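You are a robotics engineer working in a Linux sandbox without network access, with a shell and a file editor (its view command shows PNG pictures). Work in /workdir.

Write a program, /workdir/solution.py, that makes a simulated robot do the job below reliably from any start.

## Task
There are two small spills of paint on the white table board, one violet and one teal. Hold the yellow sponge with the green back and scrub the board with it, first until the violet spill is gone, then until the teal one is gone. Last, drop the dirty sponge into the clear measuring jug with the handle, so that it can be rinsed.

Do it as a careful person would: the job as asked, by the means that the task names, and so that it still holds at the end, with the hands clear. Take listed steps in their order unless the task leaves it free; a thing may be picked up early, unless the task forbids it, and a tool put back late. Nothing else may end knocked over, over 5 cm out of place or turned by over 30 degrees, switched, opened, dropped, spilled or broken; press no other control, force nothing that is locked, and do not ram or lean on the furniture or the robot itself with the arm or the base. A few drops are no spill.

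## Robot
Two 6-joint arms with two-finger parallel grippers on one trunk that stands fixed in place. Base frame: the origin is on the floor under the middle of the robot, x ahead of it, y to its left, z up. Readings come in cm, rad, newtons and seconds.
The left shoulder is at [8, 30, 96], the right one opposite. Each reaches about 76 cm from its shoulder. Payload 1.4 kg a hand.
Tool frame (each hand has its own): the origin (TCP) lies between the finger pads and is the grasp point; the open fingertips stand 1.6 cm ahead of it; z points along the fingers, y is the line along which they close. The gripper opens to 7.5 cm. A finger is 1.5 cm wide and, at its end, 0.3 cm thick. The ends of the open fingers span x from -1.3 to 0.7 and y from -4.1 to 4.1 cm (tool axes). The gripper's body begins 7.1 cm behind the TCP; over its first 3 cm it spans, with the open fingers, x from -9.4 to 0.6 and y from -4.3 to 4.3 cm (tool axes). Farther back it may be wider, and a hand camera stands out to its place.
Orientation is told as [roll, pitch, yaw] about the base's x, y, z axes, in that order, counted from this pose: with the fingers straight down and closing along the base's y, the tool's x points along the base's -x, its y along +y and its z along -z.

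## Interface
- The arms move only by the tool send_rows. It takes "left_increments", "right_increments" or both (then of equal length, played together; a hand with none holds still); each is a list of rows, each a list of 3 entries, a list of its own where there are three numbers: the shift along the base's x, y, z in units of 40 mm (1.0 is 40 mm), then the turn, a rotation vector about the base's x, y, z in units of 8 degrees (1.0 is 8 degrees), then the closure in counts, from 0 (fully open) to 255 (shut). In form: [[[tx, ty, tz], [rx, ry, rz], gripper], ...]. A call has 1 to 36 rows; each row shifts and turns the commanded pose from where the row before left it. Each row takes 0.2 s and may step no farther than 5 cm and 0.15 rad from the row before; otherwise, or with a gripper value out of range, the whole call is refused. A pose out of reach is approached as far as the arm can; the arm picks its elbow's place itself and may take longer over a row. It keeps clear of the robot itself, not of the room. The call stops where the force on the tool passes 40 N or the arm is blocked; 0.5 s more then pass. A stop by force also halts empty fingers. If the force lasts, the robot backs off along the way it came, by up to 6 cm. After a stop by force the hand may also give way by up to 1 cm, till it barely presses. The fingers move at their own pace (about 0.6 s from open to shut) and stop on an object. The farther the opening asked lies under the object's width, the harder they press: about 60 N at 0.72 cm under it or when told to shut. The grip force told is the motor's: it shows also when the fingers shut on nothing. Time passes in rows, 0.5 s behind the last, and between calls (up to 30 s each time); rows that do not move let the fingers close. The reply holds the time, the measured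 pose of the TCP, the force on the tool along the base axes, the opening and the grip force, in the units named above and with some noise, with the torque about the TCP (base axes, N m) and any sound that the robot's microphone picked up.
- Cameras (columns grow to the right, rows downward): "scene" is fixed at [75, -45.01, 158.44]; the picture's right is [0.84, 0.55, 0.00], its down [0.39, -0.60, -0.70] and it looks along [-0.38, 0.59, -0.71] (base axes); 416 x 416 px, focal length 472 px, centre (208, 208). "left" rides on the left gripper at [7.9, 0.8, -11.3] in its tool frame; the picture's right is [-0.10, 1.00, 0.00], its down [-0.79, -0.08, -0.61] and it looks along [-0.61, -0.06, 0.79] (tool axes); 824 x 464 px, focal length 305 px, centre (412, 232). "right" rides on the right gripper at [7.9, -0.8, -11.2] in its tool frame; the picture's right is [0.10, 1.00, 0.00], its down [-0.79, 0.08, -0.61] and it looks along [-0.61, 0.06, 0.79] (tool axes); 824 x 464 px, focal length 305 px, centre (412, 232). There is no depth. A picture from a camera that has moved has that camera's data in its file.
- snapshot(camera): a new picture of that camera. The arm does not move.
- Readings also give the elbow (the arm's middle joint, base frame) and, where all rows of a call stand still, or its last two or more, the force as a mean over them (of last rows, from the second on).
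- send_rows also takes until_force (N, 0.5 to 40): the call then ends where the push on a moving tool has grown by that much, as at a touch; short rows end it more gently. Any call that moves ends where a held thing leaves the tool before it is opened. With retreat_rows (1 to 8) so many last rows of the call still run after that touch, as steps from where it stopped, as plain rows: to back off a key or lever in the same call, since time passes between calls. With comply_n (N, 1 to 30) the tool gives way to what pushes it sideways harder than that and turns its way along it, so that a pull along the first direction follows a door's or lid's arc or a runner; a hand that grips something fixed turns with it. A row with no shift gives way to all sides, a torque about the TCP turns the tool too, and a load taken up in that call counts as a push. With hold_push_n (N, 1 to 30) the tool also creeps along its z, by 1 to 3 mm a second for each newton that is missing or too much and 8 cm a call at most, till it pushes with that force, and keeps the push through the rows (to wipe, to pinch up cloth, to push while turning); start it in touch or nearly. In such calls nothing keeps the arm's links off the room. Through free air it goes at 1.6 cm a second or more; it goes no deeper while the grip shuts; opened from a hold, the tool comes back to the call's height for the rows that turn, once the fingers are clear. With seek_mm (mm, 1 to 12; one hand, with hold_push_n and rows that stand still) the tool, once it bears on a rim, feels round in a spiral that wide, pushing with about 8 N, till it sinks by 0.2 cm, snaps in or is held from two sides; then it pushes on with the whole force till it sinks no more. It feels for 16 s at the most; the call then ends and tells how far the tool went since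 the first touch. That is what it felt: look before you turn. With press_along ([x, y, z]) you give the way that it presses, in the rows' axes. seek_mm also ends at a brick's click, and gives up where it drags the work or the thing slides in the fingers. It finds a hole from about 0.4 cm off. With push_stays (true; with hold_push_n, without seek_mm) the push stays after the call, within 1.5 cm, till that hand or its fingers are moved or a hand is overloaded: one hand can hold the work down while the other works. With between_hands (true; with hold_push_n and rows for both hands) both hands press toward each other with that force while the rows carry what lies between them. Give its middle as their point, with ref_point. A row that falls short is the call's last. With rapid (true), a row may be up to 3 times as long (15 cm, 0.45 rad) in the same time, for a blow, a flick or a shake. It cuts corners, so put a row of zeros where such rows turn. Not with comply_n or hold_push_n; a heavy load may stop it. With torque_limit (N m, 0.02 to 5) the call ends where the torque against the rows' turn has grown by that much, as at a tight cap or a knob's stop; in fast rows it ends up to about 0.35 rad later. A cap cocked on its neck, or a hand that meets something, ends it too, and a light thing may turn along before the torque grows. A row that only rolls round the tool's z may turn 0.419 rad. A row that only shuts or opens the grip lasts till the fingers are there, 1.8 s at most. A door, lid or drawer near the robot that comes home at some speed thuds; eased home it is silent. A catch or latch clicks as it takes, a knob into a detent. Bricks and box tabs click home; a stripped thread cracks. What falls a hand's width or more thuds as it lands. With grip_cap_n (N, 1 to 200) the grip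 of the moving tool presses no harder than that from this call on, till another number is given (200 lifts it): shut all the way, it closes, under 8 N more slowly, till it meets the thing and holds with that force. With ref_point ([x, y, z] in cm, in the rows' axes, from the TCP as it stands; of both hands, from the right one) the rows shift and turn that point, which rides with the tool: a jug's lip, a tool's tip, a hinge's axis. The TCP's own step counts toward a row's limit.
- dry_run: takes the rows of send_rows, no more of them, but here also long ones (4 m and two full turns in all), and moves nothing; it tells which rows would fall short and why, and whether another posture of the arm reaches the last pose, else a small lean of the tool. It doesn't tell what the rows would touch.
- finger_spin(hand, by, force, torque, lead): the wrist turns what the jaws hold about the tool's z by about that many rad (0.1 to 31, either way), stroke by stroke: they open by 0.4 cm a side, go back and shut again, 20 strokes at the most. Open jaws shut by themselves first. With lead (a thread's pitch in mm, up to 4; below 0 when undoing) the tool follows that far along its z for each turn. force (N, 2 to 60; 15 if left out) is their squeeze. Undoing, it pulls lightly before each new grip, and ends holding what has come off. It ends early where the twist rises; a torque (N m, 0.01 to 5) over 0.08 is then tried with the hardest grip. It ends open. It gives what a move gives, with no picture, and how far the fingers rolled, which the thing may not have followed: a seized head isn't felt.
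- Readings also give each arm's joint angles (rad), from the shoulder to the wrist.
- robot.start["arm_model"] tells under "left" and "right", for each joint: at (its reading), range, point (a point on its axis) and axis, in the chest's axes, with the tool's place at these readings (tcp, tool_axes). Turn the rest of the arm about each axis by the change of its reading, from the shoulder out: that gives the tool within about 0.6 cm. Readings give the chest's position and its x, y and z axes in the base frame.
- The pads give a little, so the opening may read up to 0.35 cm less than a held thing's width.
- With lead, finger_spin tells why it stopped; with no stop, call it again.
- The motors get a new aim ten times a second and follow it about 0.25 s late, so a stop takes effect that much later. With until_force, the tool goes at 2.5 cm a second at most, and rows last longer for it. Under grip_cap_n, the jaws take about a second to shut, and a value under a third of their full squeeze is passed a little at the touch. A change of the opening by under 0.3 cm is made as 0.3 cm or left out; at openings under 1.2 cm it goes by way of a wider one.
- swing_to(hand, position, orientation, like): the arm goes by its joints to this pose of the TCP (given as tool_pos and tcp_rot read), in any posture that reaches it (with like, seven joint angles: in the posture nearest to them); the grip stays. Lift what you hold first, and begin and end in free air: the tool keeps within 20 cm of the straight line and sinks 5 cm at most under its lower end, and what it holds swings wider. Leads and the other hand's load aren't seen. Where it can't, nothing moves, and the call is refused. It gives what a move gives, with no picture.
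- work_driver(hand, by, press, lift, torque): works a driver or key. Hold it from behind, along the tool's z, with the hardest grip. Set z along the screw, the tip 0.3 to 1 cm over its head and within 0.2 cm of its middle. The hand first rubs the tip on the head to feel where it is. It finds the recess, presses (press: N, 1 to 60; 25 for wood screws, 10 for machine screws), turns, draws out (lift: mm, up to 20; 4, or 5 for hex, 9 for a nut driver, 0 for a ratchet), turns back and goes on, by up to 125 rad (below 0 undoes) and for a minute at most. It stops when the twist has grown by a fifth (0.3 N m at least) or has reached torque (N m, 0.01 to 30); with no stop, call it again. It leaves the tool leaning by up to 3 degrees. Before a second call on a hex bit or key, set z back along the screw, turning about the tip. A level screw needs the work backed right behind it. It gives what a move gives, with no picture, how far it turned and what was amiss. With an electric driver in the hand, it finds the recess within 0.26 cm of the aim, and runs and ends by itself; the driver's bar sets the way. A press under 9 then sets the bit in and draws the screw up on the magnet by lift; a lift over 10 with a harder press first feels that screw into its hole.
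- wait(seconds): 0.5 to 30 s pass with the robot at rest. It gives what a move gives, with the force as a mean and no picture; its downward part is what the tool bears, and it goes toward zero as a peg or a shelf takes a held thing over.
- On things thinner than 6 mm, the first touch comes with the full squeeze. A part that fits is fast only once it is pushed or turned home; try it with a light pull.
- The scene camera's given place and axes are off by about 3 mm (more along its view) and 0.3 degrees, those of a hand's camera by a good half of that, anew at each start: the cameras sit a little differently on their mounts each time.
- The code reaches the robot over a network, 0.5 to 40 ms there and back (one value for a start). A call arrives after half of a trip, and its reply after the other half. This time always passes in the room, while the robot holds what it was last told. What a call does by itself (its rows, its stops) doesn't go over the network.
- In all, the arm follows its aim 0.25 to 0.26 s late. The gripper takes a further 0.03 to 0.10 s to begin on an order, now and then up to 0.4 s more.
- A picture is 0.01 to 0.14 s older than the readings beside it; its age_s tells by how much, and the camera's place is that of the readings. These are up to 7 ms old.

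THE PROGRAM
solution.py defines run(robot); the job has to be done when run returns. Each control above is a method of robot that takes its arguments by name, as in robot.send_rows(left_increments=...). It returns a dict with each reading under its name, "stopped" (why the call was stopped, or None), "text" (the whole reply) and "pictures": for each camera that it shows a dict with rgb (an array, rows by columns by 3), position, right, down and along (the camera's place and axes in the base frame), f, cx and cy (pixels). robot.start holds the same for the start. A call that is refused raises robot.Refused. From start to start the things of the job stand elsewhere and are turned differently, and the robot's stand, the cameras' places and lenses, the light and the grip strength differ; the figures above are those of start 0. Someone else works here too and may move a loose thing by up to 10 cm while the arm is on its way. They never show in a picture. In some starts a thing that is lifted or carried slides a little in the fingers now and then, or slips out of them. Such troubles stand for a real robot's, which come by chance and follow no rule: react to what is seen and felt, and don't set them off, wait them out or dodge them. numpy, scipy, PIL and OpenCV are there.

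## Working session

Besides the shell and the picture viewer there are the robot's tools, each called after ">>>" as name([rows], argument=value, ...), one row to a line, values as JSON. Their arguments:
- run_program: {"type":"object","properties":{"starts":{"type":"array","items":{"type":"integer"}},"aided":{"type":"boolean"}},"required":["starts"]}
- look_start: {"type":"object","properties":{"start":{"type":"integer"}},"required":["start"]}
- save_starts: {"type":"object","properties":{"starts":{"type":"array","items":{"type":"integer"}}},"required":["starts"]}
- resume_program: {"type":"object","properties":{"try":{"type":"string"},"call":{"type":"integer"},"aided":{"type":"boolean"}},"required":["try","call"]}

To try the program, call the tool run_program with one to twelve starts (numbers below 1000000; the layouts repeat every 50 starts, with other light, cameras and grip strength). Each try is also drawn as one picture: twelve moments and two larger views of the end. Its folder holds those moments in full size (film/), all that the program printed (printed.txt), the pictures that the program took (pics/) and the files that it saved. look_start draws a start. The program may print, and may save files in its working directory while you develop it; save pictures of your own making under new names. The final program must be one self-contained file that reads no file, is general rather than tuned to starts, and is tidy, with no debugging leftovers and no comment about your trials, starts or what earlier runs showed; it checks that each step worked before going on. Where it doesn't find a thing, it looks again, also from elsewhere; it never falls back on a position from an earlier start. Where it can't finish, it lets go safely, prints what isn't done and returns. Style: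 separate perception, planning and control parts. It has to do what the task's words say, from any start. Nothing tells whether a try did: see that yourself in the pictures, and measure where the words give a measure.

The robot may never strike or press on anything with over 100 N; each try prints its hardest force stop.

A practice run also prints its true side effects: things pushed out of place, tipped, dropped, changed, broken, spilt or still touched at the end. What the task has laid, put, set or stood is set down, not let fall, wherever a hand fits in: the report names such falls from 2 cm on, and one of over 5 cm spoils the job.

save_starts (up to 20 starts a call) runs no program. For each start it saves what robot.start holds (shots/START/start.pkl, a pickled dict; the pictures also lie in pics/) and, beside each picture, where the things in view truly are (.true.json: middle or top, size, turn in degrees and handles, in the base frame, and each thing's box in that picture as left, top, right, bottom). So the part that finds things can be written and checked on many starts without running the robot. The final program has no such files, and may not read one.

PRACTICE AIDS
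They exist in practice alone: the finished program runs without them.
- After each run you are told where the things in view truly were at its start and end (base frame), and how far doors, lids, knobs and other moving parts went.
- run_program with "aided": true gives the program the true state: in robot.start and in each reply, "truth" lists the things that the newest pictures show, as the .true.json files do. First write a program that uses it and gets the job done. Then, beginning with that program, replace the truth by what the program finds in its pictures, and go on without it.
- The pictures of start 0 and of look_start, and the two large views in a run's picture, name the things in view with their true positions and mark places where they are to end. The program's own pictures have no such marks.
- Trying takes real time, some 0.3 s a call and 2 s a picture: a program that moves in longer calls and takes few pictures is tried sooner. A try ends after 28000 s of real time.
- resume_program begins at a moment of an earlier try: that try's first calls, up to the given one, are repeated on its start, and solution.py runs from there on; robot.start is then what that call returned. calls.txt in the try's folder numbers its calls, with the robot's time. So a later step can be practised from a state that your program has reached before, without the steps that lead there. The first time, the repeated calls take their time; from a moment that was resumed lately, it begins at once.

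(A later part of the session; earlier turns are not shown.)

```bash
cd /workdir && cat src/a_head.py src/b_perception.py
```

```text
"""Scrub the violet and then the teal spill off the board, and drop the sponge into the jug.

Lengths are in cm and angles in rad. A pose is a 4 x 4 matrix in the base frame as the
scene camera sees it. The arms' own readings are centimetres and degrees off that frame,
so each arm is calibrated on the things that its hand camera sees.
"""
from contextlib import suppress
from dataclasses import dataclass, replace
from functools import cached_property
from itertools import islice, product

import cv2
import numpy as np
from scipy.ndimage import grey_dilation
from scipy.optimize import least_squares
from scipy.spatial.distance import cdist
from scipy.spatial.transform import Rotation

BOARD_Z = 76.0
SEARCH_RANGE = 42.0                         # how far from the middle of the work things are sought
SPONGE_SIZE = np.array([9.1, 6.15, 3.2])
SPONGE_BACK = 0.9                           # thickness of the green layer
JUG_HEIGHT = 14.5
JUG_FOOT_RADIUS, JUG_RIM_RADIUS, JUG_SPOUT_RADIUS = 4.95, 6.0, 7.2
RIM_Z = BOARD_Z + JUG_HEIGHT
OPEN = 7.5                                  # the widest opening of the fingers
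COLOURS = ("violet", "teal")
UP = np.array([0.0, 0.0, 1.0])
deg = np.radians


class Setback(Exception):
    """A step did not work out; it may be tried again after a fresh look."""


class Shortfall(Setback):
    """An arm did not get to where it was sent."""


class Slip(Setback):
    """The robot stopped as it felt the sponge go. A soft sponge may only have given a little."""


# ======================================================================================
# Geometry
# ======================================================================================

def pose(axes=np.eye(3), position=(0.0, 0.0, 0.0)):
    matrix = np.eye(4)
    matrix[:3, :3], matrix[:3, 3] = axes, position
    return matrix


def turn(vector):
    return cv2.Rodrigues(np.asarray(vector, float))[0]


def carry(frame, points):
    return np.asarray(points) @ frame[:3, :3].T + frame[:3, 3]


def balls_at(points, radius):
    """Balls, as rows of x, y, z and radius."""
    return np.column_stack([points, np.full(len(points), radius)])


def carry_balls(frame, balls):
    return np.column_stack([carry(frame, balls[:, :3]), balls[:, 3]])


def unit(vectors):
    return vectors / (np.linalg.norm(vectors, axis=-1, keepdims=True) + 1e-9)


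def moved(frame, shift, spin=(0.0, 0.0, 0.0)):
    """The pose shifted, and turned about its own origin, along the base axes."""
    return pose(turn(spin) @ frame[:3, :3], frame[:3, 3] + shift)


def step_between(start, end):
    """The shift and the rotation vector that take one pose to the other."""
    spin = Rotation.from_matrix(end[:3, :3] @ start[:3, :3].T).as_rotvec()
    return end[:3, 3] - start[:3, 3], spin


def is_near(first, second, distance, angle):
    shift, spin = step_between(first, second)
    return np.linalg.norm(shift) <= distance and np.linalg.norm(spin) <= angle


def interpolate(start, end, distance, angle):
    """Poses on the straight way to the end, no farther apart than the given steps."""
    shift, spin = step_between(start, end)
    count = int(max(np.linalg.norm(shift) / distance, np.linalg.norm(spin) / angle)) + 1
    return [moved(start, shift * k / count, spin * k / count) for k in range(1, count + 1)]


def heading(angle):
    return np.stack([np.cos(angle), np.sin(angle), np.zeros_like(angle)], -1)


def on_board(xy, height=0.0):
    return np.insert(np.asarray(xy, float), 2, BOARD_Z + height, axis=-1)


def hand_axes(yaw, tilt, lean=0.0):
    """Tool axes for fingers that point down, then swing by tilt towards the heading yaw."""
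    return turn(UP * yaw) @ turn([0, -tilt, 0]) @ turn([lean, 0, 0]) @ np.diag([-1.0, 1.0, -1.0])


def box_corners(half):
    return np.array(list(product((-1, 1), repeat=3))) * half


def square_grid(centre, radius, step):
    offsets = np.arange(-radius, radius + step / 2, step)
    return np.stack(np.meshgrid(centre[0] + offsets, centre[1] + offsets, indexing="ij"), -1)


def round_grid(centre, radius, step):
    grid = square_grid(centre, radius, step).reshape(-1, 2)
    return grid[np.linalg.norm(grid - centre[:2], axis=1) <= radius + 0.01]


def hull_of(points):
    return points[cv2.convexHull(points.astype(np.float32), returnPoints=False)[:, 0]]


def distance_outside(hull, points):
    normals = unit(np.roll(hull, -1, 0) - hull)[:, ::-1] * [1, -1]
    if np.sum((hull.mean(0) - hull) * normals) > 0:
        normals = -normals
    return (points @ normals.T - np.sum(hull * normals, 1)).max(-1)


def sight_blocked(eye, rays, balls):
    """Which of the sight lines pass through a ball."""
    towards = balls[:, :3] - eye
    tangent = np.sum(towards ** 2, axis=1) - balls[:, 3] ** 2
    return (rays @ towards[tangent > 0].T > np.sqrt(tangent[tangent > 0])).any(-1)


def room_between(balls, others):
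    return np.min(cdist(balls[:, :3], others[:, :3]) - balls[:, 3:] - others[:, 3])


# ======================================================================================
# Perception
# ======================================================================================

def disc(radius):
    return cv2.getStructuringElement(cv2.MORPH_ELLIPSE, (2 * radius + 1, 2 * radius + 1))


def grown(mask, radius):
    return cv2.dilate(mask.astype(np.uint8), disc(radius)) > 0


def despeckled(mask):
    return cv2.morphologyEx(mask.astype(np.uint8), cv2.MORPH_OPEN, np.ones((3, 3))) > 0


def blobs(mask, least_pixels):
    count, labels, stats, _ = cv2.connectedComponentsWithStats(mask.astype(np.uint8))
    return [labels == k for k in range(1, count) if stats[k, cv2.CC_STAT_AREA] >= least_pixels]


def filled_hull(mask):
    hull = cv2.convexHull(np.argwhere(mask)[:, ::-1].astype(np.int32))
    return cv2.fillConvexPoly(np.zeros(mask.shape, np.uint8), hull, 1) > 0


def is_white(log_colour):
    return (log_colour.min(2) > -0.55) & (np.ptp(log_colour, axis=2) < 0.16)


def pixels_of(mask):
    return np.argwhere(mask)[:, ::-1] + 0.5


def camera_pose(picture):
    axes = np.column_stack([picture[name] for name in ("right", "down", "along")])
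    return pose(axes, picture["position"])


class View:
    """A picture with its camera's pose, balls for the arms in its way, and the middle of the work."""

    def __init__(self, picture, frame, balls, site):
        self.frame, self.eye, self.balls, self.site = frame, frame[:3, 3], balls, site
        self.rgb = np.asarray(picture["rgb"])
        self.focal = picture["f"]
        self.centre = np.array([picture["cx"], picture["cy"]])

    def search_grid(self, step):
        return square_grid(self.site, SEARCH_RANGE, step)

    def is_searched(self, places):
        return np.abs(places[..., :2] - self.site).max(-1) <= SEARCH_RANGE

    def depth(self, points):
        return (points - self.eye) @ self.frame[:3, 2]

    def project(self, points):
        local = (points - self.eye) @ self.frame[:3, :3]
        return self.centre + self.focal * local[..., :2] / np.maximum(local[..., 2:], 0.5)

    def rays(self, pixels):
        flat = (pixels - self.centre) / self.focal
        return unit(flat @ self.frame[:3, :2].T + self.frame[:3, 2])

    def at_height(self, pixels, z):
        rays = self.rays(pixels)
        return self.eye + rays * (z - self.eye[2]) / np.minimum(rays[..., 2:], -1e-3)

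    def sample(self, image, points):
        """The image's values at a 2-D array of points; NaN outside the picture."""
        pixels = (self.project(points) - 0.5).astype(np.float32)
        return cv2.remap(image, pixels[..., 0], pixels[..., 1], cv2.INTER_LINEAR,
                         borderValue=(np.nan,) * 3)

    @cached_property
    def coarse_pixels(self):
        height, width = self.rgb.shape[:2]
        return np.dstack(np.meshgrid(np.arange(2, width, 4), np.arange(2, height, 4)))

    @cached_property
    def colour(self):
        """The picture scaled so that the board is a neutral white of about 1."""
        few = self.rgb[2::4, 2::4].astype(np.float32)
        over_board = self.is_searched(self.at_height(self.coarse_pixels, BOARD_Z))
        pale = few[over_board & (few.min(2) > 0.7 * few.max(2)) & (few.max(2) > 80)]
        pale = pale if len(pale) > 50 else few.reshape(-1, 3)
        white = np.median(pale[pale.sum(1) >= np.median(pale.sum(1))], 0)
        return cv2.GaussianBlur((self.rgb + np.float32(2)) / (white + 2), (0, 0), 0.7)

    @cached_property
    def hsv(self):
        return cv2.split(cv2.cvtColor(self.colour, cv2.COLOR_RGB2HSV))

    @cached_property
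    def green(self):
        """Plainly green pixels, and the paler ones joined to them: at a slant the back has a sheen."""
        hue, saturation, value = self.hsv
        plain = despeckled((hue > 85) & (hue < 168) & (saturation > 0.2) & (value > 0.08))
        pale = despeckled((hue > 110) & (hue < 168) & (saturation > 0.1) & (value > 0.2) & (value < 0.6))
        labels = cv2.connectedComponents((plain | pale).astype(np.uint8))[1]
        return np.isin(labels, np.unique(labels[plain]))

    @cached_property
    def sponge_coloured(self):
        hue, saturation, value = self.hsv
        yellow = (hue > 42) & (hue <= 85) & (saturation > 0.33) & (value > 0.15)
        both = (yellow | self.green).astype(np.uint8)
        return despeckled(cv2.morphologyEx(both, cv2.MORPH_CLOSE, np.ones((3, 3))))

    @cached_property
    def dark(self):
        """Pixels of the robot's dark grey."""
        _, saturation, value = self.hsv
        return despeckled((value < 0.36) & (saturation < 0.25) & ~self.sponge_coloured)

    @cached_property
    def blocked(self):
        """Pixels that the arms may cover."""
        coarse = sight_blocked(self.eye, self.rays(self.coarse_pixels), self.balls).astype(np.uint8)
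        return cv2.resize(coarse, self.rgb.shape[1::-1], interpolation=cv2.INTER_NEAREST) > 0

    @cached_property
    def log_colour(self):
        """The logarithm of the colour; NaN where the arms or the sponge are in the way."""
        hidden = self.blocked | grown(self.sponge_coloured, 2)
        return np.where(hidden[..., None], np.float32(np.nan), np.log(self.colour))

    @cached_property
    def shade_slope(self):
        """The gradient of the log brightness, per pixel."""
        shade = cv2.GaussianBlur(self.log_colour.mean(2), (3, 3), 0.6)
        return np.dstack([cv2.Sobel(shade, -1, 1, 0), cv2.Sobel(shade, -1, 0, 1)]) / 8

    def board_map(self, grid):
        """The log colour of the board at a grid of places, as seen from straight above."""
        return self.sample(self.log_colour, on_board(grid))

    def covered(self, places, surface, radius):
        """Which places are seen through, or just past, a thing with these points on it."""
        return sight_blocked(self.eye, unit(places - self.eye), balls_at(surface, radius))


# ---- The sponge ----------------------------------------------------------------------

def rounded_slab(bottom, top, radius=0.6, bevel=0.18):
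    """Points on a layer of the sponge, in the sponge's own axes (z towards its back)."""
    arc = np.linspace(0, np.pi / 2, 4)
    rings = ((bottom, bevel), (bottom + bevel, 0), (top - bevel, 0), (top, bevel))
    return np.array([[sx * (SPONGE_SIZE[0] / 2 - radius + (radius - inset) * np.cos(a)),
                      sy * (SPONGE_SIZE[1] / 2 - radius + (radius - inset) * np.sin(a)), z]
                     for (z, inset), sx, sy, a in product(rings, (-1, 1), (-1, 1), arc)])


SEAM_Z = SPONGE_SIZE[2] / 2 - SPONGE_BACK
WHOLE_SLAB = rounded_slab(-SPONGE_SIZE[2] / 2, SPONGE_SIZE[2] / 2)
GREEN_SLAB = rounded_slab(SEAM_Z, SPONGE_SIZE[2] / 2)
YELLOW_SLAB = rounded_slab(-SPONGE_SIZE[2] / 2, SEAM_Z)
WAYS_TO_LIE = (np.eye(3), turn([np.pi, 0, 0]), turn([np.pi / 2, 0, 0]), turn([0, np.pi / 2, 0]))


@dataclass(frozen=True)
class Sponge:
    frame: np.ndarray       # at its middle, with z upwards when it rests on the board
    lie: np.ndarray         # its own axes within that frame

    @property
    def centre(self):
        return self.frame[:3, 3]

    @property
    def half(self):
        return np.abs(self.lie) @ SPONGE_SIZE / 2

    @property
    def corners(self):
        return carry(self.frame, box_corners(self.half))

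    def carried(self, frame):
        return replace(self, frame=frame @ self.frame)

    def turned(self, angle):
        """The same sponge, described in a frame that is turned about its z."""
        spin = turn(UP * angle)
        return Sponge(self.frame @ pose(spin), spin.T @ self.lie)

    def outlines(self, view):
        """Hulls in the picture of the whole and of the nearer layer; and if that is green."""
        own = self.frame @ pose(self.lie)
        green_nearer = (view.eye - self.centre) @ own[:3, 2] > SEAM_Z
        slabs = (WHOLE_SLAB, GREEN_SLAB if green_nearer else YELLOW_SLAB)
        return [hull_of(view.project(carry(own, slab))) for slab in slabs], green_nearer


class SpongePatch:
    """A green and yellow patch of a picture, to which the sponge's shape is fitted."""

    def __init__(self, view, mask):
        self.view, self.mask = view, mask
        self.green = mask & view.green
        self.middle = pixels_of(mask).mean(0)

    @cached_property
    def edges(self):
        """Free outline points of the whole, of its yellow part and of its green part."""
        cut_off = grown(self.view.dark, 3)
        cut_off[:2], cut_off[-2:], cut_off[:, :2], cut_off[:, -2:] = True, True, True, True
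        found = []
        for mask in (self.mask, despeckled(self.mask & ~self.green), self.green):
            lines = cv2.findContours(mask.astype(np.uint8), cv2.RETR_EXTERNAL, cv2.CHAIN_APPROX_NONE)[0]
            line = max(lines, key=len)[:, 0] if lines else np.zeros((0, 2), int)
            line = line[~cut_off[line[:, 1], line[:, 0]]]
            found.append(line[::1 + len(line) // 200] + 0.5)
        return found

    def agreement(self, sponge):
        """The share (0 to 1) of the pixels on which the shape and the patch agree."""
        (whole, layer), green_nearer = sponge.outlines(self.view)
        drawn = np.zeros(self.mask.shape, np.uint8)
        for hull, green in ((whole, not green_nearer), (layer, green_nearer)):
            eighths = np.round((hull - 0.5) * 8).astype(np.int32)
            cv2.fillConvexPoly(drawn, eighths, 1 + int(green), shift=3)
        counted = self.mask | ((drawn > 0) & ~self.view.dark)
        return np.mean(drawn[counted] == self.mask[counted] * (1 + self.green[counted]))

    def fit(self, guess, lift_spread, tilt_spread):
        """The pose near the guess whose outlines lie best on those of the patch."""
        spread = np.array([5.0, 5.0, lift_spread, tilt_spread, tilt_spread, 0.5])
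        layer_edge = self.edges[1 + int(guess.outlines(self.view)[1])]

        def candidate(change):
            return replace(guess, frame=moved(guess.frame, change[:3], change[3:]))

        def misfit(change):
            (whole, layer), _ = candidate(change).outlines(self.view)
            return np.concatenate([distance_outside(whole, self.edges[0]) + 0.5,
                                   distance_outside(layer, layer_edge) + 0.5, change / spread])

        change = np.zeros(6)
        for softness in (15.0, 1.0):
            change = least_squares(misfit, change, loss="soft_l1", f_scale=softness,
                                   x_scale=np.minimum(spread, [1, 1, 1, 0.1, 0.1, 0.1]), max_nfev=25).x
        return candidate(change)

    def resting_sponge(self):
        """The best fit among the ways in which the sponge can rest on the board."""
        fits = []
        for lie in WAYS_TO_LIE:
            centre = self.view.at_height(self.middle, BOARD_Z + Sponge(np.eye(4), lie).half[2])
            guesses = [Sponge(pose(turn(UP * yaw), centre), lie) for yaw in deg(np.arange(0, 360, 20))]
            fits.append(self.fit(max(guesses, key=self.agreement), 0.005, 0.001))
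            if self.agreement(fits[-1]) > 0.85:
                break
        return max(fits, key=self.agreement)


def sponge_patches(view):
    """The green and yellow patches of a picture, largest first."""
    return [SpongePatch(view, mask) for mask in sorted(blobs(view.sponge_coloured, 60), key=np.sum)[::-1]]


def find_sponge(view, least_agreement=0.75):
    """The sponge where it rests on the board, or None."""
    best = None
    for patch in sponge_patches(view):
        place = view.at_height(patch.middle, BOARD_Z + 2)
        area = patch.mask.sum() * (view.depth(place) / view.focal) ** 2
        if view.is_searched(place) and 12 < area < 160:
            sponge = patch.resting_sponge()
            if patch.agreement(sponge) >= least_agreement:
                best, least_agreement = sponge, patch.agreement(sponge)
    return best


def track_sponge(view, expected, least_agreement=0.8):
    """The sponge's full pose as a hand camera sees it near the expected one, or None."""
    distance = np.linalg.norm(expected.centre - view.eye)
    for patch in sponge_patches(view)[:8]:
        shift = view.eye + distance * view.rays(patch.middle) - expected.centre
        if np.linalg.norm(shift) < 2.0 + 0.2 * distance:
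            shifted = replace(expected, frame=moved(expected.frame, shift))
            sponge = patch.fit(max(expected, shifted, key=patch.agreement), 3.0, 0.1)
            if patch.agreement(sponge) >= least_agreement:
                return sponge
    return None


# ---- The paint -----------------------------------------------------------------------

MAP_STEP = 0.15


@dataclass(frozen=True)
class Spill:
    centre: np.ndarray
    radius: float
    whole: bool             # seen with nothing in the way


def tint(log_colour, colour):
    """How strongly a log colour leans towards violet or teal."""
    red, green, blue = np.moveaxis(log_colour, -1, 0)
    if colour == "violet":
        return np.minimum(blue - green, 3 * (red - green) + 0.03)
    return np.minimum(green - red, 1.5 * (blue - red)) - 2 * np.maximum(np.abs(blue - green) - 0.2, 0)


def find_spill(view, colour):
    """The puddle of that colour, or None. Unlike other things, it has bare board all round it.

    Glare can whiten all but a puddle's edge, so the hull of the tinted pixels is taken.
    """
    grid = view.search_grid(MAP_STEP)
    board = view.board_map(grid)
    unseen = np.isnan(board[..., 0])
    board = np.nan_to_num(board)
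    strength, white = tint(board, colour), is_white(board)
    tinted = (strength > 0.07) & (board.max(2) > -1.6)
    best, best_weight = None, 0.0
    for blob in blobs(grown(tinted, 4), 400):
        inside = filled_hull(blob & tinted)
        ring = grown(inside, 12) & ~grown(inside, 5) & ~unseen
        area, whole = inside.sum() * MAP_STEP ** 2, not unseen[grown(inside, 3)].any()
        weight = np.minimum(strength[blob & tinted], 0.4).sum() * (3 if whole else 1)
        bare = ring.any() and white[ring].mean() > 0.88 and board[ring].mean(1).std() < 0.14
        if bare and 6 < area < 70 and weight > best_weight:
            centre = grid[inside].mean(0)
            radius = np.linalg.norm(grid[inside] - centre, axis=1).max()
            if radius < 6.5:
                best, best_weight = Spill(centre, radius, whole), weight
    return best


def smooth_known(values, known, sigma):
    weight = cv2.GaussianBlur(known.astype(np.float32), (0, 0), sigma) + 1e-6
    total = cv2.GaussianBlur(np.where(known[..., None], values, 0).astype(np.float32), (0, 0), sigma)
    return total / weight[..., None]


def paint_left(before, after, spill, colour, grid):
    """Masks on the grid: where paint or a smear is left, and where that could be judged.

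    The board is compared with a picture from before the scrubbing, with the puddle painted
    out, so that old stains and shadows do not count.
    """
    old, new = before.board_map(grid), after.board_map(grid)
    around = np.linalg.norm(grid - spill.centre, axis=-1) < spill.radius + 1.2
    bare = smooth_known(old, (old.min(2) > -0.9) & ~around, 1.5 / MAP_STEP)
    odd = around & ~(np.abs(old - bare).max(2) < 0.05)
    puddle = grown(sum(blobs(odd, 1.5 / MAP_STEP ** 2), np.zeros_like(odd)), 2)
    known = (old.min(2) > -0.9) & ~puddle
    judged = ~grown(np.isnan(new[..., 0]) | ~(known | puddle), 3)
    old = np.where(known[..., None], old, bare)
    new = cv2.GaussianBlur(np.where(np.isnan(new), old, new), (0, 0), 1.0)
    old = cv2.GaussianBlur(old, (0, 0), 1.0)
    new -= smooth_known(new - old, judged & (np.abs(new - old).max(2) < 0.3), 4.0 / MAP_STEP)
    slack = disc(int(0.6 / MAP_STEP))
    darker = cv2.erode(old.mean(2), slack) - new.mean(2)
    tinted = tint(new, colour) - cv2.dilate(tint(old, colour), slack)
    return judged & ((darker > 0.05) | (tinted > 0.05)), judged


def find_remains(befores, afters, spill, colour, jug):
    """What scrubbing has left, largest first, and which share of the spill's place was in sight."""
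    grid = square_grid(spill.centre, 12.0, MAP_STEP)
    distance = np.linalg.norm(grid - spill.centre, axis=-1)
    marks = seen = np.zeros(distance.shape, bool)
    for before, after in zip(befores, afters):
        clear = ~after.covered(on_board(grid), jug.surface, 1.5) & (distance < 10.5)
        mask, judged = paint_left(before, after, spill, colour, grid)
        marks, seen = marks | (mask & clear), seen | (judged & clear)
    found = [Spill(grid[blob].mean(0), MAP_STEP * np.sqrt(blob.sum() / np.pi), True)
             for blob in blobs(marks, 0.12 / MAP_STEP ** 2)]
    return sorted(found, key=lambda mark: -mark.radius), seen[distance < spill.radius + 1].mean()


# ---- The board and the other things on it --------------------------------------------

@dataclass(frozen=True)
class Board:
    outline: np.ndarray     # as far as it is seen
    clutter: np.ndarray     # points round whatever else is on it


def find_board(views, sponge, spills):
    """The board as the first view shows it. Other things are where no view shows it bare."""
    grid = views[0].search_grid(0.5)
    scene, *others = [view.board_map(grid) for view in views]
    outline = hull_of(grid[max(blobs(is_white(scene), 1), key=np.sum)])
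    taken = (distance_outside(outline, grid) < -2.0) & ~is_white(scene) & ~np.isnan(scene[..., 0])
    for other in others:
        taken &= grown(~is_white(other), 5)
    from_sponge = np.abs(carry(np.linalg.inv(sponge.frame), on_board(grid)))[..., :2]
    taken &= np.any(from_sponge > sponge.half[:2] + 1.2, axis=-1)
    for spill in spills:
        taken &= np.linalg.norm(grid - spill.centre, axis=-1) > spill.radius + 2.0
    taken = despeckled(taken)
    return Board(outline, grid[taken & grown(~taken, 1)])


# ---- The jug -------------------------------------------------------------------------

HANDLE_UPRIGHT = np.linspace([9.7, 10.2], [9.6, 4.0], 10)       # radius and height
HANDLE_LINE = np.vstack([np.linspace([6.3, 11.2], [8.9, 11.2], 5), HANDLE_UPRIGHT])
HANDLE_HALF_WIDTH, HANDLE_HALF_THICKNESS = 1.0, 0.4


def jug_radius(height):
    return JUG_FOOT_RADIUS + (JUG_RIM_RADIUS - JUG_FOOT_RADIUS) * height / JUG_HEIGHT


def round_axis(axis, angle, radius, height):
    """Points at these angles, radii and heights round upright axes on the board."""
    return np.stack(np.broadcast_arrays(axis[..., 0] + radius * np.cos(angle),
                                        axis[..., 1] + radius * np.sin(angle), BOARD_Z + height), -1)


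@dataclass(frozen=True)
class Jug:
    axis: np.ndarray
    handles: np.ndarray     # the headings in which the handle may point

    @cached_property
    def surface(self):
        """Points on the wall, and wherever the handle and the spout may be."""
        heights, handles = np.linspace(0, JUG_HEIGHT, 9)[:, None], self.handles[:, None]
        parts = [round_axis(self.axis, deg(np.arange(0, 360, 15)), jug_radius(heights), heights),
                 round_axis(self.axis, handles + np.pi, JUG_SPOUT_RADIUS, JUG_HEIGHT)]
        parts += [round_axis(self.axis, handles + aside, *(HANDLE_LINE[::2].T + 0.6))
                  for aside in (-0.1, 0.1)]
        return np.vstack([part.reshape(-1, 3) for part in parts])


def edge_marks(view, curves):
    """Per curve, from -1 to 1: how much of it runs on a picture edge that is darker on its left.

    Also tells which share of the curve is in sight.
    """
    normals = unit(np.gradient(view.project(curves), axis=1))[..., ::-1] * [-1, 1]
    slope = view.sample(view.shade_slope, curves)
    marks = np.sum(unit(slope) * normals, -1) ** 5 * np.minimum(np.linalg.norm(slope, axis=-1) / 0.015, 1)
    return np.nan_to_num(marks).mean(1), np.isfinite(marks).mean(1)


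def jug_scores(view, places):
    """How well the jug's outline fits at each place, up to 1.

    Each layer of the clear wall darkens what lies behind it by a few per cent, in a sharp step.
    """
    towards = view.eye[:2] - places
    azimuth = np.arctan2(towards[:, 1:], towards[:, :1])
    grazing = jug_radius(view.eye[2] - BOARD_Z) / np.linalg.norm(towards, axis=1, keepdims=True)
    spread = np.arccos(np.minimum(grazing, 0.95))
    arc, side = np.linspace(-1, 1, 14), np.linspace(0.08, 0.92, 8) * JUG_HEIGHT
    score = seen = 0.0
    for weight, angle, height in ((0.22, spread * arc, 0.0),                    # the foot
                                  (0.18, spread, side), (0.18, -spread, side[::-1]),
                                  (0.27, np.pi + (np.pi - spread) * arc, JUG_HEIGHT),
                                  (-0.15, 0.8 * spread * arc, JUG_HEIGHT)):     # the near rim
        curves = round_axis(places[:, None], azimuth + angle, jug_radius(height), height)
        marks, share = edge_marks(view, curves)
        score, seen = score + weight * marks, seen + abs(weight) * share
    return score / np.maximum(seen, 0.75)


def handle_scores(view, axis, headings):
    """For each heading, from 0 to 1: whether the handle is there, a band darker than both its sides."""
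    line = round_axis(axis, headings[:, None], *HANDLE_UPRIGHT.T)
    across = unit(np.cross(np.gradient(line, axis=1), line - view.eye))
    broadside = np.abs(np.sum(across * heading(headings[:, None] + np.pi / 2), -1, keepdims=True))
    across *= HANDLE_HALF_THICKNESS + (HANDLE_HALF_WIDTH - HANDLE_HALF_THICKNESS) * broadside
    scores = []
    for shift in np.linspace(-0.5, 0.5, 5):
        shades = [view.sample(view.log_colour, line + (shift + offset) * across).mean(-1)
                  for offset in (-1.5, 1.5, -1.0, 1.0)]
        weaker, stronger = np.sort(np.nan_to_num(np.subtract(shades[:2], shades[2:])), axis=0)
        evenness = np.maximum(weaker, 0) / np.maximum(stronger, 0.07)
        scores.append(np.mean(evenness * (stronger < 0.3), axis=1))
    return np.max(scores, axis=0)


def find_jug(views, near=None):
    """The jug where the views agree on it, or None. The first view is trusted most."""
    grid = views[0].search_grid(0.5) if near is None else square_grid(near, 14.0, 0.5)
    maps = [jug_scores(view, grid.reshape(-1, 2)).reshape(grid.shape[:2]) for view in views]
    votes = sum(np.maximum(cv2.dilate(scores, disc(3)) - 0.2, 0) for scores in maps)
    places = square_grid(grid.reshape(-1, 2)[votes.argmax()], 3.0, 0.1).reshape(-1, 2)
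    scores = np.array([jug_scores(view, places) for view in views])
    axes, weights = places[scores.argmax(1)], np.maximum(scores.max(1) - 0.3, 0)
    if weights.sum() < 0.2:
        return None
    headings = deg(np.arange(0, 360, 2))
    handle = sum(grey_dilation(handle_scores(view, axis, headings), 5, mode="wrap") ** 2
                 for view, axis, weight in zip(views, axes, weights) if weight > 0)
    likely = handle >= 0.55 * handle.max() - 0.04
    weights[0] *= 3
    return Jug(np.average(axes, axis=0, weights=weights ** 2), headings[::2][likely[::2]])


def is_sponge_in_jug(views, jug):
    """Whether two views or more see the sponge's colours low in the jug, and none sees it outside."""
    inside, sightings = on_board(jug.axis, 4.5), 0
    for view in views:
        rays = [view.rays(pixels_of(mask).mean(0)) for mask in blobs(view.sponge_coloured, 25)]
        sightings += any(np.linalg.norm(np.cross(ray, inside - view.eye)) < 3.5 for ray in rays)
    resting = find_sponge(views[0], 0.8)
    return sightings >= 2 and not (resting and np.linalg.norm(resting.centre[:2] - jug.axis) > 7.5)
```

```bash
cd /workdir && cat src/c_planning.py
```

```text
# ======================================================================================
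# Planning
# ======================================================================================

BARRED = 1000.0         # the cost from which on a pose cannot be used
HOVER = 7.0             # how high above the board the hand and its load travel, at the least
EDGE_MARGIN = 7.0       # how far inside the board's edge the sponge is best carried
CLUTTER_HEIGHT = 5.5    # how tall the other things near the work are taken to be
SCRUB_RADIUS, ROWS_PER_LAP = 4.5, 18
COMPASS = deg(np.arange(0, 360, 30))
BEAM_MIDDLE, BEAM_HALF = np.array([4.0, 0.0, 82.5]), np.array([12.0, 42.0, 2.5])    # it bears the arms
LIMB_RADIUS = 5.0
NEAR_BODY = 45.0        # the x up to which a hand can meet the robot's own body
PRESS = 1.5             # how far the soft arm is sent beyond what it presses on, at the most
LOOKOUTS = 4
PERCHES = ((30.0, 42.0, 106.0), (28.0, 34.0, 110.0), (38.0, 40.0, 108.0), (38.0, 24.0, 110.0),
           (30.0, 16.0, 110.0))     # x, |y| and z of a hand that is high up and near the robot
PERCH_LIMIT = 50.0                  # the |y| beyond which a wall may stand
GRASP_TILTS = deg([24, 18, 30, 36, 11, 4, -3, -10])
DRAG_LENGTH, DRAG_OPENING = 9.0, 2.0
FINGERTIP = np.array([-0.6, 0.0, 1.6])
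SQUEEZED_OUT = 0.6      # how far the pinch pushes the sponge along the fingers
FINGER_BALLS = np.array([[-0.3, 0.2, 0.9, 0.9], [-0.5, 0.5, -0.7, 1.1], [-0.6, 0.8, -2.4, 1.3],
                         [-0.7, 1.1, -4.3, 1.5], [-0.8, 1.3, -6.3, 1.8], [-2.6, 0.7, -2.4, 1.4],
                         [-4.2, 1.0, -4.9, 2.0], [-6.6, 1.0, -5.8, 1.7], [-8.5, 0.9, -6.9, 1.6]])
BODY_BALLS = np.array([[-1.2, y, -8.6, 2.3] for y in (-3.0, 0.0, 3.0)]
                      + [[-6.0, y, -8.8, 3.4] for y in (-2.0, 2.0)]
                      + [[-4.3, 0.0, -12.5, 4.0], [-4.3, 0.0, -17.0, 4.0], [-10.0, 0.0, -16.6, 4.0],
                         [1.5, 0.0, -13.5, 1.6], [4.8, 0.0, -13.0, 1.6], [8.4, 0.0, -12.2, 2.2]])


def pinch_opening(sponge):
    """The opening that squashes the sponge to about half its width, for a firm hold."""
    return 1.04 * sponge.half[1]


def hand_balls(held=None, opening=OPEN):
    """Balls in tool axes that fill the hand, its camera and the sponge that it may hold."""
    finger = FINGER_BALLS + [0, (opening if held is None else pinch_opening(held)) / 2, 0, 0]
    balls = [BODY_BALLS, finger, finger * [1, -1, 1, 1]]
    if held is not None:
        middles = list(product(*(np.linspace(1 - half, half - 1, int(half) + 1) for half in held.half)))
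        balls.append(balls_at(carry(held.frame, middles), 1.45))
    return np.vstack(balls)


@dataclass(frozen=True)
class Sighting:
    """The directions, in a hand camera's axes, in which known places were seen."""
    angles: np.ndarray
    places: np.ndarray
    directions: np.ndarray


class Kinematics:
    """An arm's joints, with the offsets that make their readings agree with the world."""

    def __init__(self, start, side):
        model = start["arm_model"][side]
        chest = pose(np.transpose(start["chest axes"]), start["chest position"])
        self.joints = [k for k, axis in enumerate(model["axis"]) if any(axis)]
        self.rest, self.limits, points, axes = (np.array(model[key], float)[self.joints]
                                                for key in ("at", "range", "point", "axis"))
        self.points, self.axes = carry(chest, points), unit(axes) @ chest[:3, :3].T
        self.tool = chest @ pose(np.transpose(model["tool_axes"]), model["tcp"])
        self.camera = np.linalg.inv(self.tool) @ camera_pose(start["pictures"][side])
        self.base, shoulder, elbow, forearm_end, side_joint, roll_joint = self.points
        wrist = roll_joint + self.axes[5] * ((side_joint - roll_joint) @ self.axes[5])
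        self.wrist = carry(np.linalg.inv(self.tool), wrist)
        self.shoulder = complex(np.hypot(*(shoulder - self.base)[:2]), (shoulder - self.base)[2])
        self.lengths = np.linalg.norm(np.diff([shoulder, elbow, forearm_end, wrist], axis=0), axis=1)
        self.signs = np.sign(self.axes[range(6), [2, 1, 1, 1, 0, 2]])
        self.zeros = self.rest - self.signs * self.posture(self.tool)
        self.limits[2, 0] = self.zeros[2] + 0.2         # the elbow is kept from straightening
        self.offsets, self.shift, self.sightings = np.zeros(6), np.zeros(3), []

    def posture(self, tool):
        """Azimuth, shoulder, elbow bend and the three wrist angles for a pose of the tool.

        The bend is negative where the pose is out of reach.
        """
        upper, fore, link = self.lengths
        wrist = carry(tool, self.wrist) - self.base
        azimuth = np.arctan2(wrist[1], wrist[0])
        hand = hand_axes(0.0, 0.0) @ tool[:3, :3].T @ turn(UP * azimuth)
        pitch, side, roll = (np.arctan2(hand[2, 0], hand[2, 2]), -np.arcsin(np.clip(hand[2, 1], -1, 1)),
                             np.arctan2(hand[0, 1], hand[1, 1]))
        reach = complex(np.hypot(*wrist[:2]), wrist[2]) + 1j * link * np.exp(-1j * pitch) - self.shoulder
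        cosine = (abs(reach) ** 2 - upper ** 2 - fore ** 2) / (2 * upper * fore)
        bend = np.arccos(max(cosine, -1.0)) if cosine < 1 else 1 - cosine
        shoulder = -np.angle(reach) - np.angle(upper + fore * np.exp(1j * bend))
        return np.array([azimuth, shoulder, bend, pitch - shoulder - bend, side, roll])

    def solve(self, tool):
        """The joint readings at which the tool truly has this pose."""
        unshifted = pose(tool[:3, :3], tool[:3, 3] - self.shift)
        return self.zeros + self.signs * self.posture(unshifted) - self.offsets

    def margin(self, angles):
        """The least angle that a joint has left; negative when out of range."""
        return min(np.min(angles - self.limits[:, 0]), np.min(self.limits[:, 1] - angles),
                   angles[2] + self.offsets[2] - self.limits[2, 0])

    def links(self, angles):
        frames = [np.eye(4)]
        for point, axis, angle in zip(self.points, self.axes, angles - self.rest):
            spin = turn(axis * angle)
            frames.append(frames[-1] @ pose(spin, point - spin @ point))
        return frames[1:]

    def read_pose(self, angles):
        """The tool's pose as the robot itself reckons it."""
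        return self.links(angles)[-1] @ self.tool

    def true_pose(self, angles):
        return moved(self.read_pose(angles + self.offsets), self.shift)

    def halfway(self, first, last):
        """The pose between two others. The wrist cannot always turn the shorter way round."""
        turned = self.true_pose((self.solve(first) + self.solve(last)) / 2)
        return pose(turned[:3, :3], (first[:3, 3] + last[:3, 3]) / 2)

    def balls(self, angles, held=None):
        """Balls that fill the whole arm."""
        joints = [carry(link, point) + self.shift
                  for link, point in zip(self.links(angles + self.offsets), self.points)]
        middles = np.vstack([np.linspace(a, b, 7) for a, b in zip(joints[1:3], joints[2:4])])
        return np.vstack([balls_at(middles, LIMB_RADIUS),
                          carry_balls(self.true_pose(angles), hand_balls(held))])

    def room_from_body(self, tool, balls):
        """The hand's room from the beam and the upper arm, both truly and as the robot reckons it."""
        angles, rooms = self.solve(tool), []
        for links in (self.links(angles), self.links(angles + self.offsets)):
            hand = carry_balls(links[-1] @ self.tool, balls)
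            shoulder, elbow = carry(links[1], self.points[1]), carry(links[2], self.points[2])
            limb = np.vstack([self.base, self.base - 4 * UP, np.linspace(shoulder, elbow, 7)])
            beyond = np.maximum(np.abs(hand[:, :3] - BEAM_MIDDLE) - BEAM_HALF, 0)
            rooms += [np.min(np.linalg.norm(beyond, axis=1) - hand[:, 3]) - 1.5,
                      room_between(hand, balls_at(limb, LIMB_RADIUS))]
        return min(rooms)

    def calibrate(self, sightings):
        """Fit the joint offsets and a small shift of the base to all that was sighted so far."""
        self.sightings += sightings
        spread = np.repeat([deg(3.5), 0.7], [6, 3])

        def misfit(values):
            self.offsets, self.shift = values[:6], values[6:]
            errors = [values / spread]
            for sighting in self.sightings:
                camera = self.true_pose(sighting.angles) @ self.camera
                local = carry(np.linalg.inv(camera), sighting.places)
                noise = deg(0.3) + 0.15 / np.linalg.norm(local, axis=1, keepdims=True)
                errors.append(((unit(local) - sighting.directions) / noise).ravel())
            return np.concatenate(errors)

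        misfit(least_squares(misfit, np.zeros(9), loss="soft_l1", f_scale=2.0, x_scale=spread).x)


@dataclass(frozen=True)
class Plan:
    cost: float
    tool: np.ndarray
    sponge: Sponge = None       # for a grasp: the sponge, with x along the hand's heading
    radii: np.ndarray = None    # for scrubbing: the room to move, round the COMPASS
    shift: np.ndarray = None    # for dragging: the way to go


def cheapest(plans):
    return min(plans, key=lambda plan: plan.cost)


def tightness(value, ample):
    return BARRED * (1 - value / ample) if value < 0 else max(0.0, 1 - value / ample) ** 2


def backed_off(tool, distance):
    return moved(tool, -distance * tool[:3, 2])


def grasp_pose(sponge, tilt, lean=0.0):
    depth = 0.8 if sponge.half[2] < 2 else 1.8
    return sponge.frame @ pose(hand_axes(0.0, tilt, lean), UP * (sponge.half[2] - depth))


def held_in(tool, sponge, forward=SQUEEZED_OUT):
    """The sponge in tool axes once the pads have centred it, squared it and pushed it forward."""
    inside = np.linalg.inv(tool) @ sponge.frame
    along, across = unit(inside[:3, 0] * [1, 0, 1]), np.array([0.0, 1.0, 0.0])
    axes = np.column_stack([along, across, np.cross(along, across)])
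    return replace(sponge, frame=pose(axes, inside[:3, 3] * [1, 0, 1] + [0, 0, forward]))


def holding_over(held, place, yaw, height=0.0):
    """The tool's pose that holds the sponge level at this height above a place."""
    return pose(turn(UP * yaw), on_board(place, held.half[2] + height)) @ np.linalg.inv(held.frame)


def spiral(plan):
    """Poses that rub on the spot first, then sweep ever wider and come back in."""
    laps = np.linspace(0, 9, 9 * ROWS_PER_LAP + 1)
    angles = 2 * np.pi * laps
    room = np.interp(angles, COMPASS, plan.radii, period=2 * np.pi)
    radii = SCRUB_RADIUS * np.interp(laps, [0, 0.5, 2, 5, 7.5, 8.7, 9], [0, 0.45, 0.55, 1, 1, 0.5, 0])
    return [moved(plan.tool, shift) for shift in np.minimum(radii, room)[:, None] * heading(angles)]


class Planner:
    """Chooses poses for one arm that it can reach and that keep clear of the robot and the things."""

    def __init__(self, kinematics, other_arm, scene_eye, jug, board):
        self.kinematics, self.other_arm, self.scene_eye = kinematics, other_arm, scene_eye
        self.jug, self.board = jug, board

    def bearing(self, place):
        towards = place[:2] - self.kinematics.base[:2]
        return np.arctan2(towards[1], towards[0])

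    def room_from_clutter(self, balls):
        low = balls[balls[:, 2] - balls[:, 3] < BOARD_Z + CLUTTER_HEIGHT]
        return np.min(cdist(low[:, :2], self.board.clutter) - low[:, 3:], initial=np.inf)

    def overhang(self, tool):
        """By how much the hand is too near the board's edge for a sponge that slips to stay on it."""
        return max(distance_outside(self.board.outline, tool[:2, 3]) + EDGE_MARGIN, 0.0)

    def is_cramped(self, grasp):
        return grasp.cost >= BARRED or self.room_from_clutter(carry_balls(grasp.tool, hand_balls())) < 0

    def risk(self, tool, balls, gap=0.5, pressing=False):
        """The cost of a pose by how near it comes to the joints' limits, the robot and the things."""
        cost = tightness(self.kinematics.margin(self.kinematics.solve(tool)), 0.3)
        if tool[0, 3] < NEAR_BODY:
            aims = [tool] + [moved(tool, -UP * (PRESS + 1))] * pressing
            cost += 2 * tightness(min(self.kinematics.room_from_body(aim, balls) for aim in aims), 2.5)
        balls = carry_balls(tool, balls)
        body = balls[:len(BODY_BALLS)]
        cost += tightness(room_between(balls, self.other_arm) - 2.0, 3.0)
        cost += 3 * np.clip(1 - self.room_from_clutter(balls) / 1.5, 0, 3) ** 2
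        cost += tightness(np.min(body[:, 2] - body[:, 3]) - BOARD_Z - 2.0, 2.0)
        if self.jug is not None:
            cost += 2 * tightness(room_between(balls, balls_at(self.jug.surface, gap)), 3.0)
        return cost

    def route(self, start, goal, held, over_jug):
        """Waypoints to the goal: straight if that is safe, else higher and nearer to the robot."""
        balls, low, high = hand_balls(held), BOARD_Z + HOVER - 1, RIM_Z + 3

        def lifted(tool, floor, pull=0.0):
            lowest = np.min(carry(tool, balls[:, :3])[:, 2] - balls[:, 3])
            return moved(tool, UP * max(floor - lowest, 0.0) - pull * heading(self.bearing(tool[:3, 3])))

        def cost(waypoints):
            legs = [interpolate(*ends, 3.0, 0.2) for ends in zip([start] + waypoints, waypoints)]
            return sum(0.1 + self.risk(tool, balls, 1.5) + 0.15 * (held is not None) * self.overhang(tool)
                       for leg in legs for tool in leg)

        routes, floors = [], [high] if over_jug else [low, RIM_Z - 3, high]
        for floor, pull in product(floors, (0.0, 5.0, 12.0, -8.0)):
            first, last = lifted(start, floor, pull), lifted(goal, floor, pull)
            middle = lifted(self.kinematics.halfway(first, last), floor)
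            routes += [[first, middle, last, goal], [first, lifted(goal, low), goal]]
            if not over_jug:
                routes.append([lifted(start, low), last, goal])
        return min(routes, key=cost)

    def blind_spots(self, tool, held, points):
        """Two masks: the points that the hand camera misses, and those hidden from the scene camera."""
        camera = tool @ self.kinematics.camera
        local = carry(np.linalg.inv(camera), points)
        arm = self.kinematics.balls(self.kinematics.solve(tool), held) + [0, 0, 0, 0.5]
        missed = (np.any(np.abs(local[:, :2]) > local[:, 2:] * [1.25, 0.7], axis=1)
                  | sight_blocked(camera[:3, 3], unit(points - camera[:3, 3]), arm))
        hidden = sight_blocked(self.scene_eye, unit(points - self.scene_eye), arm + [0, 0, 0, 1.5])
        return np.array([missed, hidden])

    def lookouts(self, points):
        """Poses out of the way for looking over the points. Each shows what those before it do not."""
        outward, balls, options = np.sign(self.kinematics.base[1]), hand_balls(), []
        for (x, y, z), yaw, tilt in product(PERCHES, deg([-20, 0, 20, 40, 60]), deg([0, 15, 30, 45])):
            tool = pose(hand_axes(-outward * yaw, tilt), (x, outward * y, z))
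            if np.max(outward * carry(tool, balls[:, :3])[:, 1] + balls[:, 3]) <= PERCH_LIMIT:
                cost = self.risk(tool, balls) + (PERCH_LIMIT - y + x) / 20
                options.append((Plan(cost, tool), self.blind_spots(tool, None, points)))
        weights, poses = np.ones((2, len(points))), []
        for _ in range(LOOKOUTS):
            weights *= np.array([[3.0], [8.0]]) / weights.sum(1, keepdims=True)
            best, blind = min(options, key=lambda option: option[0].cost + np.sum(weights * option[1]))
            poses.append(best.tool)
            options = [option for option in options if not is_near(option[0].tool, best.tool, 5, deg(25))]
            weights[~blind] *= 0.1
        return poses

    def calibration_poses(self, sponge):
        """Poses from which the hand camera sees the sponge closely, from different sides."""
        def facing(yaw, tilt, lean, back):
            axes = hand_axes(self.bearing(sponge.centre) + yaw, tilt, lean)
            return pose(axes, sponge.centre + axes @ [1.5, 0.0, -back])

        poses, balls = [], hand_balls()
        for yaw, tilt, lean in deg([[0, 25, 0], [45, 25, 0], [0, 12, 20], [0, 42, 0], [0, 12, -20],
                                    [-45, 25, 0], [0, 0, 0]]):
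            options = (facing(yaw, tilt + change, lean, back)
                       for change, back in product(deg([0, -12, 12, -24, 24, -36]), (13, 17, 21, 26)))
            poses += islice((tool for tool in options if self.risk(tool, balls, 3.0) < BARRED), 1)
        return poses

    def grasp(self, sponge, use, tried):
        """The best grasp across the sponge, unlike those tried before; use(held) rates the hold."""
        balls, best = hand_balls(), Plan(np.inf, None)

        def option(side, tilt, lean):
            tool = grasp_pose(side, tilt, lean)
            cost = sum(self.risk(backed_off(tool, back), balls) for back in (0, 5, 10))
            cost += 4 * sum(is_near(tool, other, 2.0, deg(10)) for other in tried)
            return Plan(cost + 4 * abs(tilt - deg(23)) + (lean / deg(6)) ** 2, tool, side)

        sides = [sponge.turned(angle) for angle in deg([0, 90, 180, 270])]
        for tilt, side in product(GRASP_TILTS, [side for side in sides if 2 * side.half[1] < OPEN]):
            plan = cheapest(option(side, tilt, lean) for lean in deg([0, -5, 5, -10, 10]))
            if plan.cost < min(best.cost, BARRED):
                plan = replace(plan, cost=plan.cost + use(held_in(grasp_pose(side, tilt), side)))
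            best = cheapest([best, plan])
        return best

    def drag(self, sponge, goal):
        """The fingertips' pose on top of the sponge, and the shift that draws it into the open."""
        beam = BEAM_MIDDLE + np.linspace(BEAM_HALF * [1, -1, 1], BEAM_HALF, 30)
        obstacles = np.vstack([self.jug.surface[:, :2], self.board.clutter, beam[:, :2]])

        def worth(shift):
            places = (sponge.centre + np.outer([0.3, 0.6, 1.0], shift))[:, :2]
            room = np.minimum(cdist(places, obstacles).min(1),
                              -1.5 * distance_outside(self.board.outline, places))
            return np.minimum(room, 9.0).sum() - 0.5 * np.linalg.norm(places[-1] - goal)

        shift = max(DRAG_LENGTH * heading(deg(np.arange(0, 360, 15))), key=worth)
        plans, balls = [], hand_balls(opening=DRAG_OPENING)
        # Pressed on its trailing half, the sponge slides; pressed farther ahead, it may roll over.
        for ahead, swing, tilt in product((-0.35, 0.0, 0.35), deg(np.arange(-90, 91, 15)),
                                          deg(np.arange(-10, 51, 10))):
            touch = sponge.centre + UP * sponge.half[2] + ahead * sponge.half[:2].min() * unit(shift)
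            axes = hand_axes(self.bearing(touch) + swing, tilt)
            tool = pose(axes, touch - axes @ FINGERTIP)
            cost = sum(self.risk(moved(tool, way), balls, pressing=True)
                       for way in (0, shift / 2, shift, UP * 6))
            cost += 12 * (ahead + 0.35) + abs(swing) + 2 * abs(tilt - deg(25))
            plans.append(Plan(cost, tool, shift=shift))
        return cheapest(plans)

    def free_run(self, tool, balls, way):
        """How far the scrubbing hand may go that way."""
        return next((length for length in np.arange(SCRUB_RADIUS, 0, -0.75)
                     if self.risk(moved(tool, length * way), balls, 1.8, True) < BARRED), 0.0)

    def scrub(self, held, place):
        """The pose on or just beside the place that leaves the sponge the most room to circle."""
        surface, balls, best = self.jug.surface[:, :2], hand_balls(held), Plan(BARRED, None)
        ways_out = (unit(place - surface[np.linalg.norm(surface - place, axis=1).argmin()]),
                    -heading(self.bearing(place))[:2])
        shifts = [np.zeros(2)] + [distance * way for distance in (1.2, 2.4, 4.0) for way in ways_out]
        for shift, swing in product(shifts, deg([0, 20, -20, 40, -40, 65, -65, 90, -90])):
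            cost = shift @ shift + abs(swing)
            tool = holding_over(held, place + shift, self.bearing(place) + swing)
            if cost < best.cost:
                cost += self.risk(tool, balls, 1.2, True) + self.risk(moved(tool, UP * 4), balls, 1.2)
            if cost < best.cost:
                radii = np.array([self.free_run(tool, balls, way) for way in heading(COMPASS)])
                cost += np.mean((SCRUB_RADIUS - radii) ** 2)
                best = cheapest([best, Plan(cost, tool, radii=radii)])
        return best

    def inspection(self, held, site, places):
        """A pose over one of the places from which the hand and scene cameras see the site."""
        plans, balls, points = [], hand_balls(held), on_board(round_grid(site, 8.0, 2.0))
        for place, swing in product(places, deg([0, 25, -25, 50, -50, 75, -75, 100, -100])):
            tool = holding_over(held, place, self.bearing(place) + swing, HOVER + 2)
            missed, hidden = self.blind_spots(tool, held, points).mean(1)
            distance = np.linalg.norm(points - carry(tool, self.kinematics.camera[:3, 3]), axis=1).mean()
            plans.append(Plan(self.risk(tool, balls, 2.0) + 8 * missed + 3 * hidden + distance / 10
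                              + 0.3 * abs(swing) + 0.6 * self.overhang(tool), tool))
        return cheapest(plans)

    def drop(self, held):
        """The pose that holds the sponge steeply, with its lower end in the jug's mouth."""
        plans, balls = [], hand_balls()
        for swing, tilt, dip in product(deg([0, 12, -12, 24, -24, 36, -36]), deg(np.arange(50, 95, 8)),
                                        (2.0, 0.8, -0.5)):
            axes = hand_axes(self.bearing(self.jug.axis) + swing, tilt)
            corners = held.corners @ axes.T
            lower_end = corners[np.argsort(corners[:, 2])[:4]]
            aim = 0.6 * corners.mean(0) + 0.4 * lower_end.mean(0)
            tool = pose(axes, [*(self.jug.axis - aim[:2]), RIM_Z - dip - corners[:, 2].min()])
            footprint = np.linalg.norm((corners - corners.mean(0))[:, :2], axis=1).max()
            plans.append(Plan(self.risk(tool, balls, 1.0) + self.risk(moved(tool, UP * 5), balls)
                              + 3 * footprint - 0.5 * dip + abs(swing) - 13, tool))
        return cheapest(plans)
```

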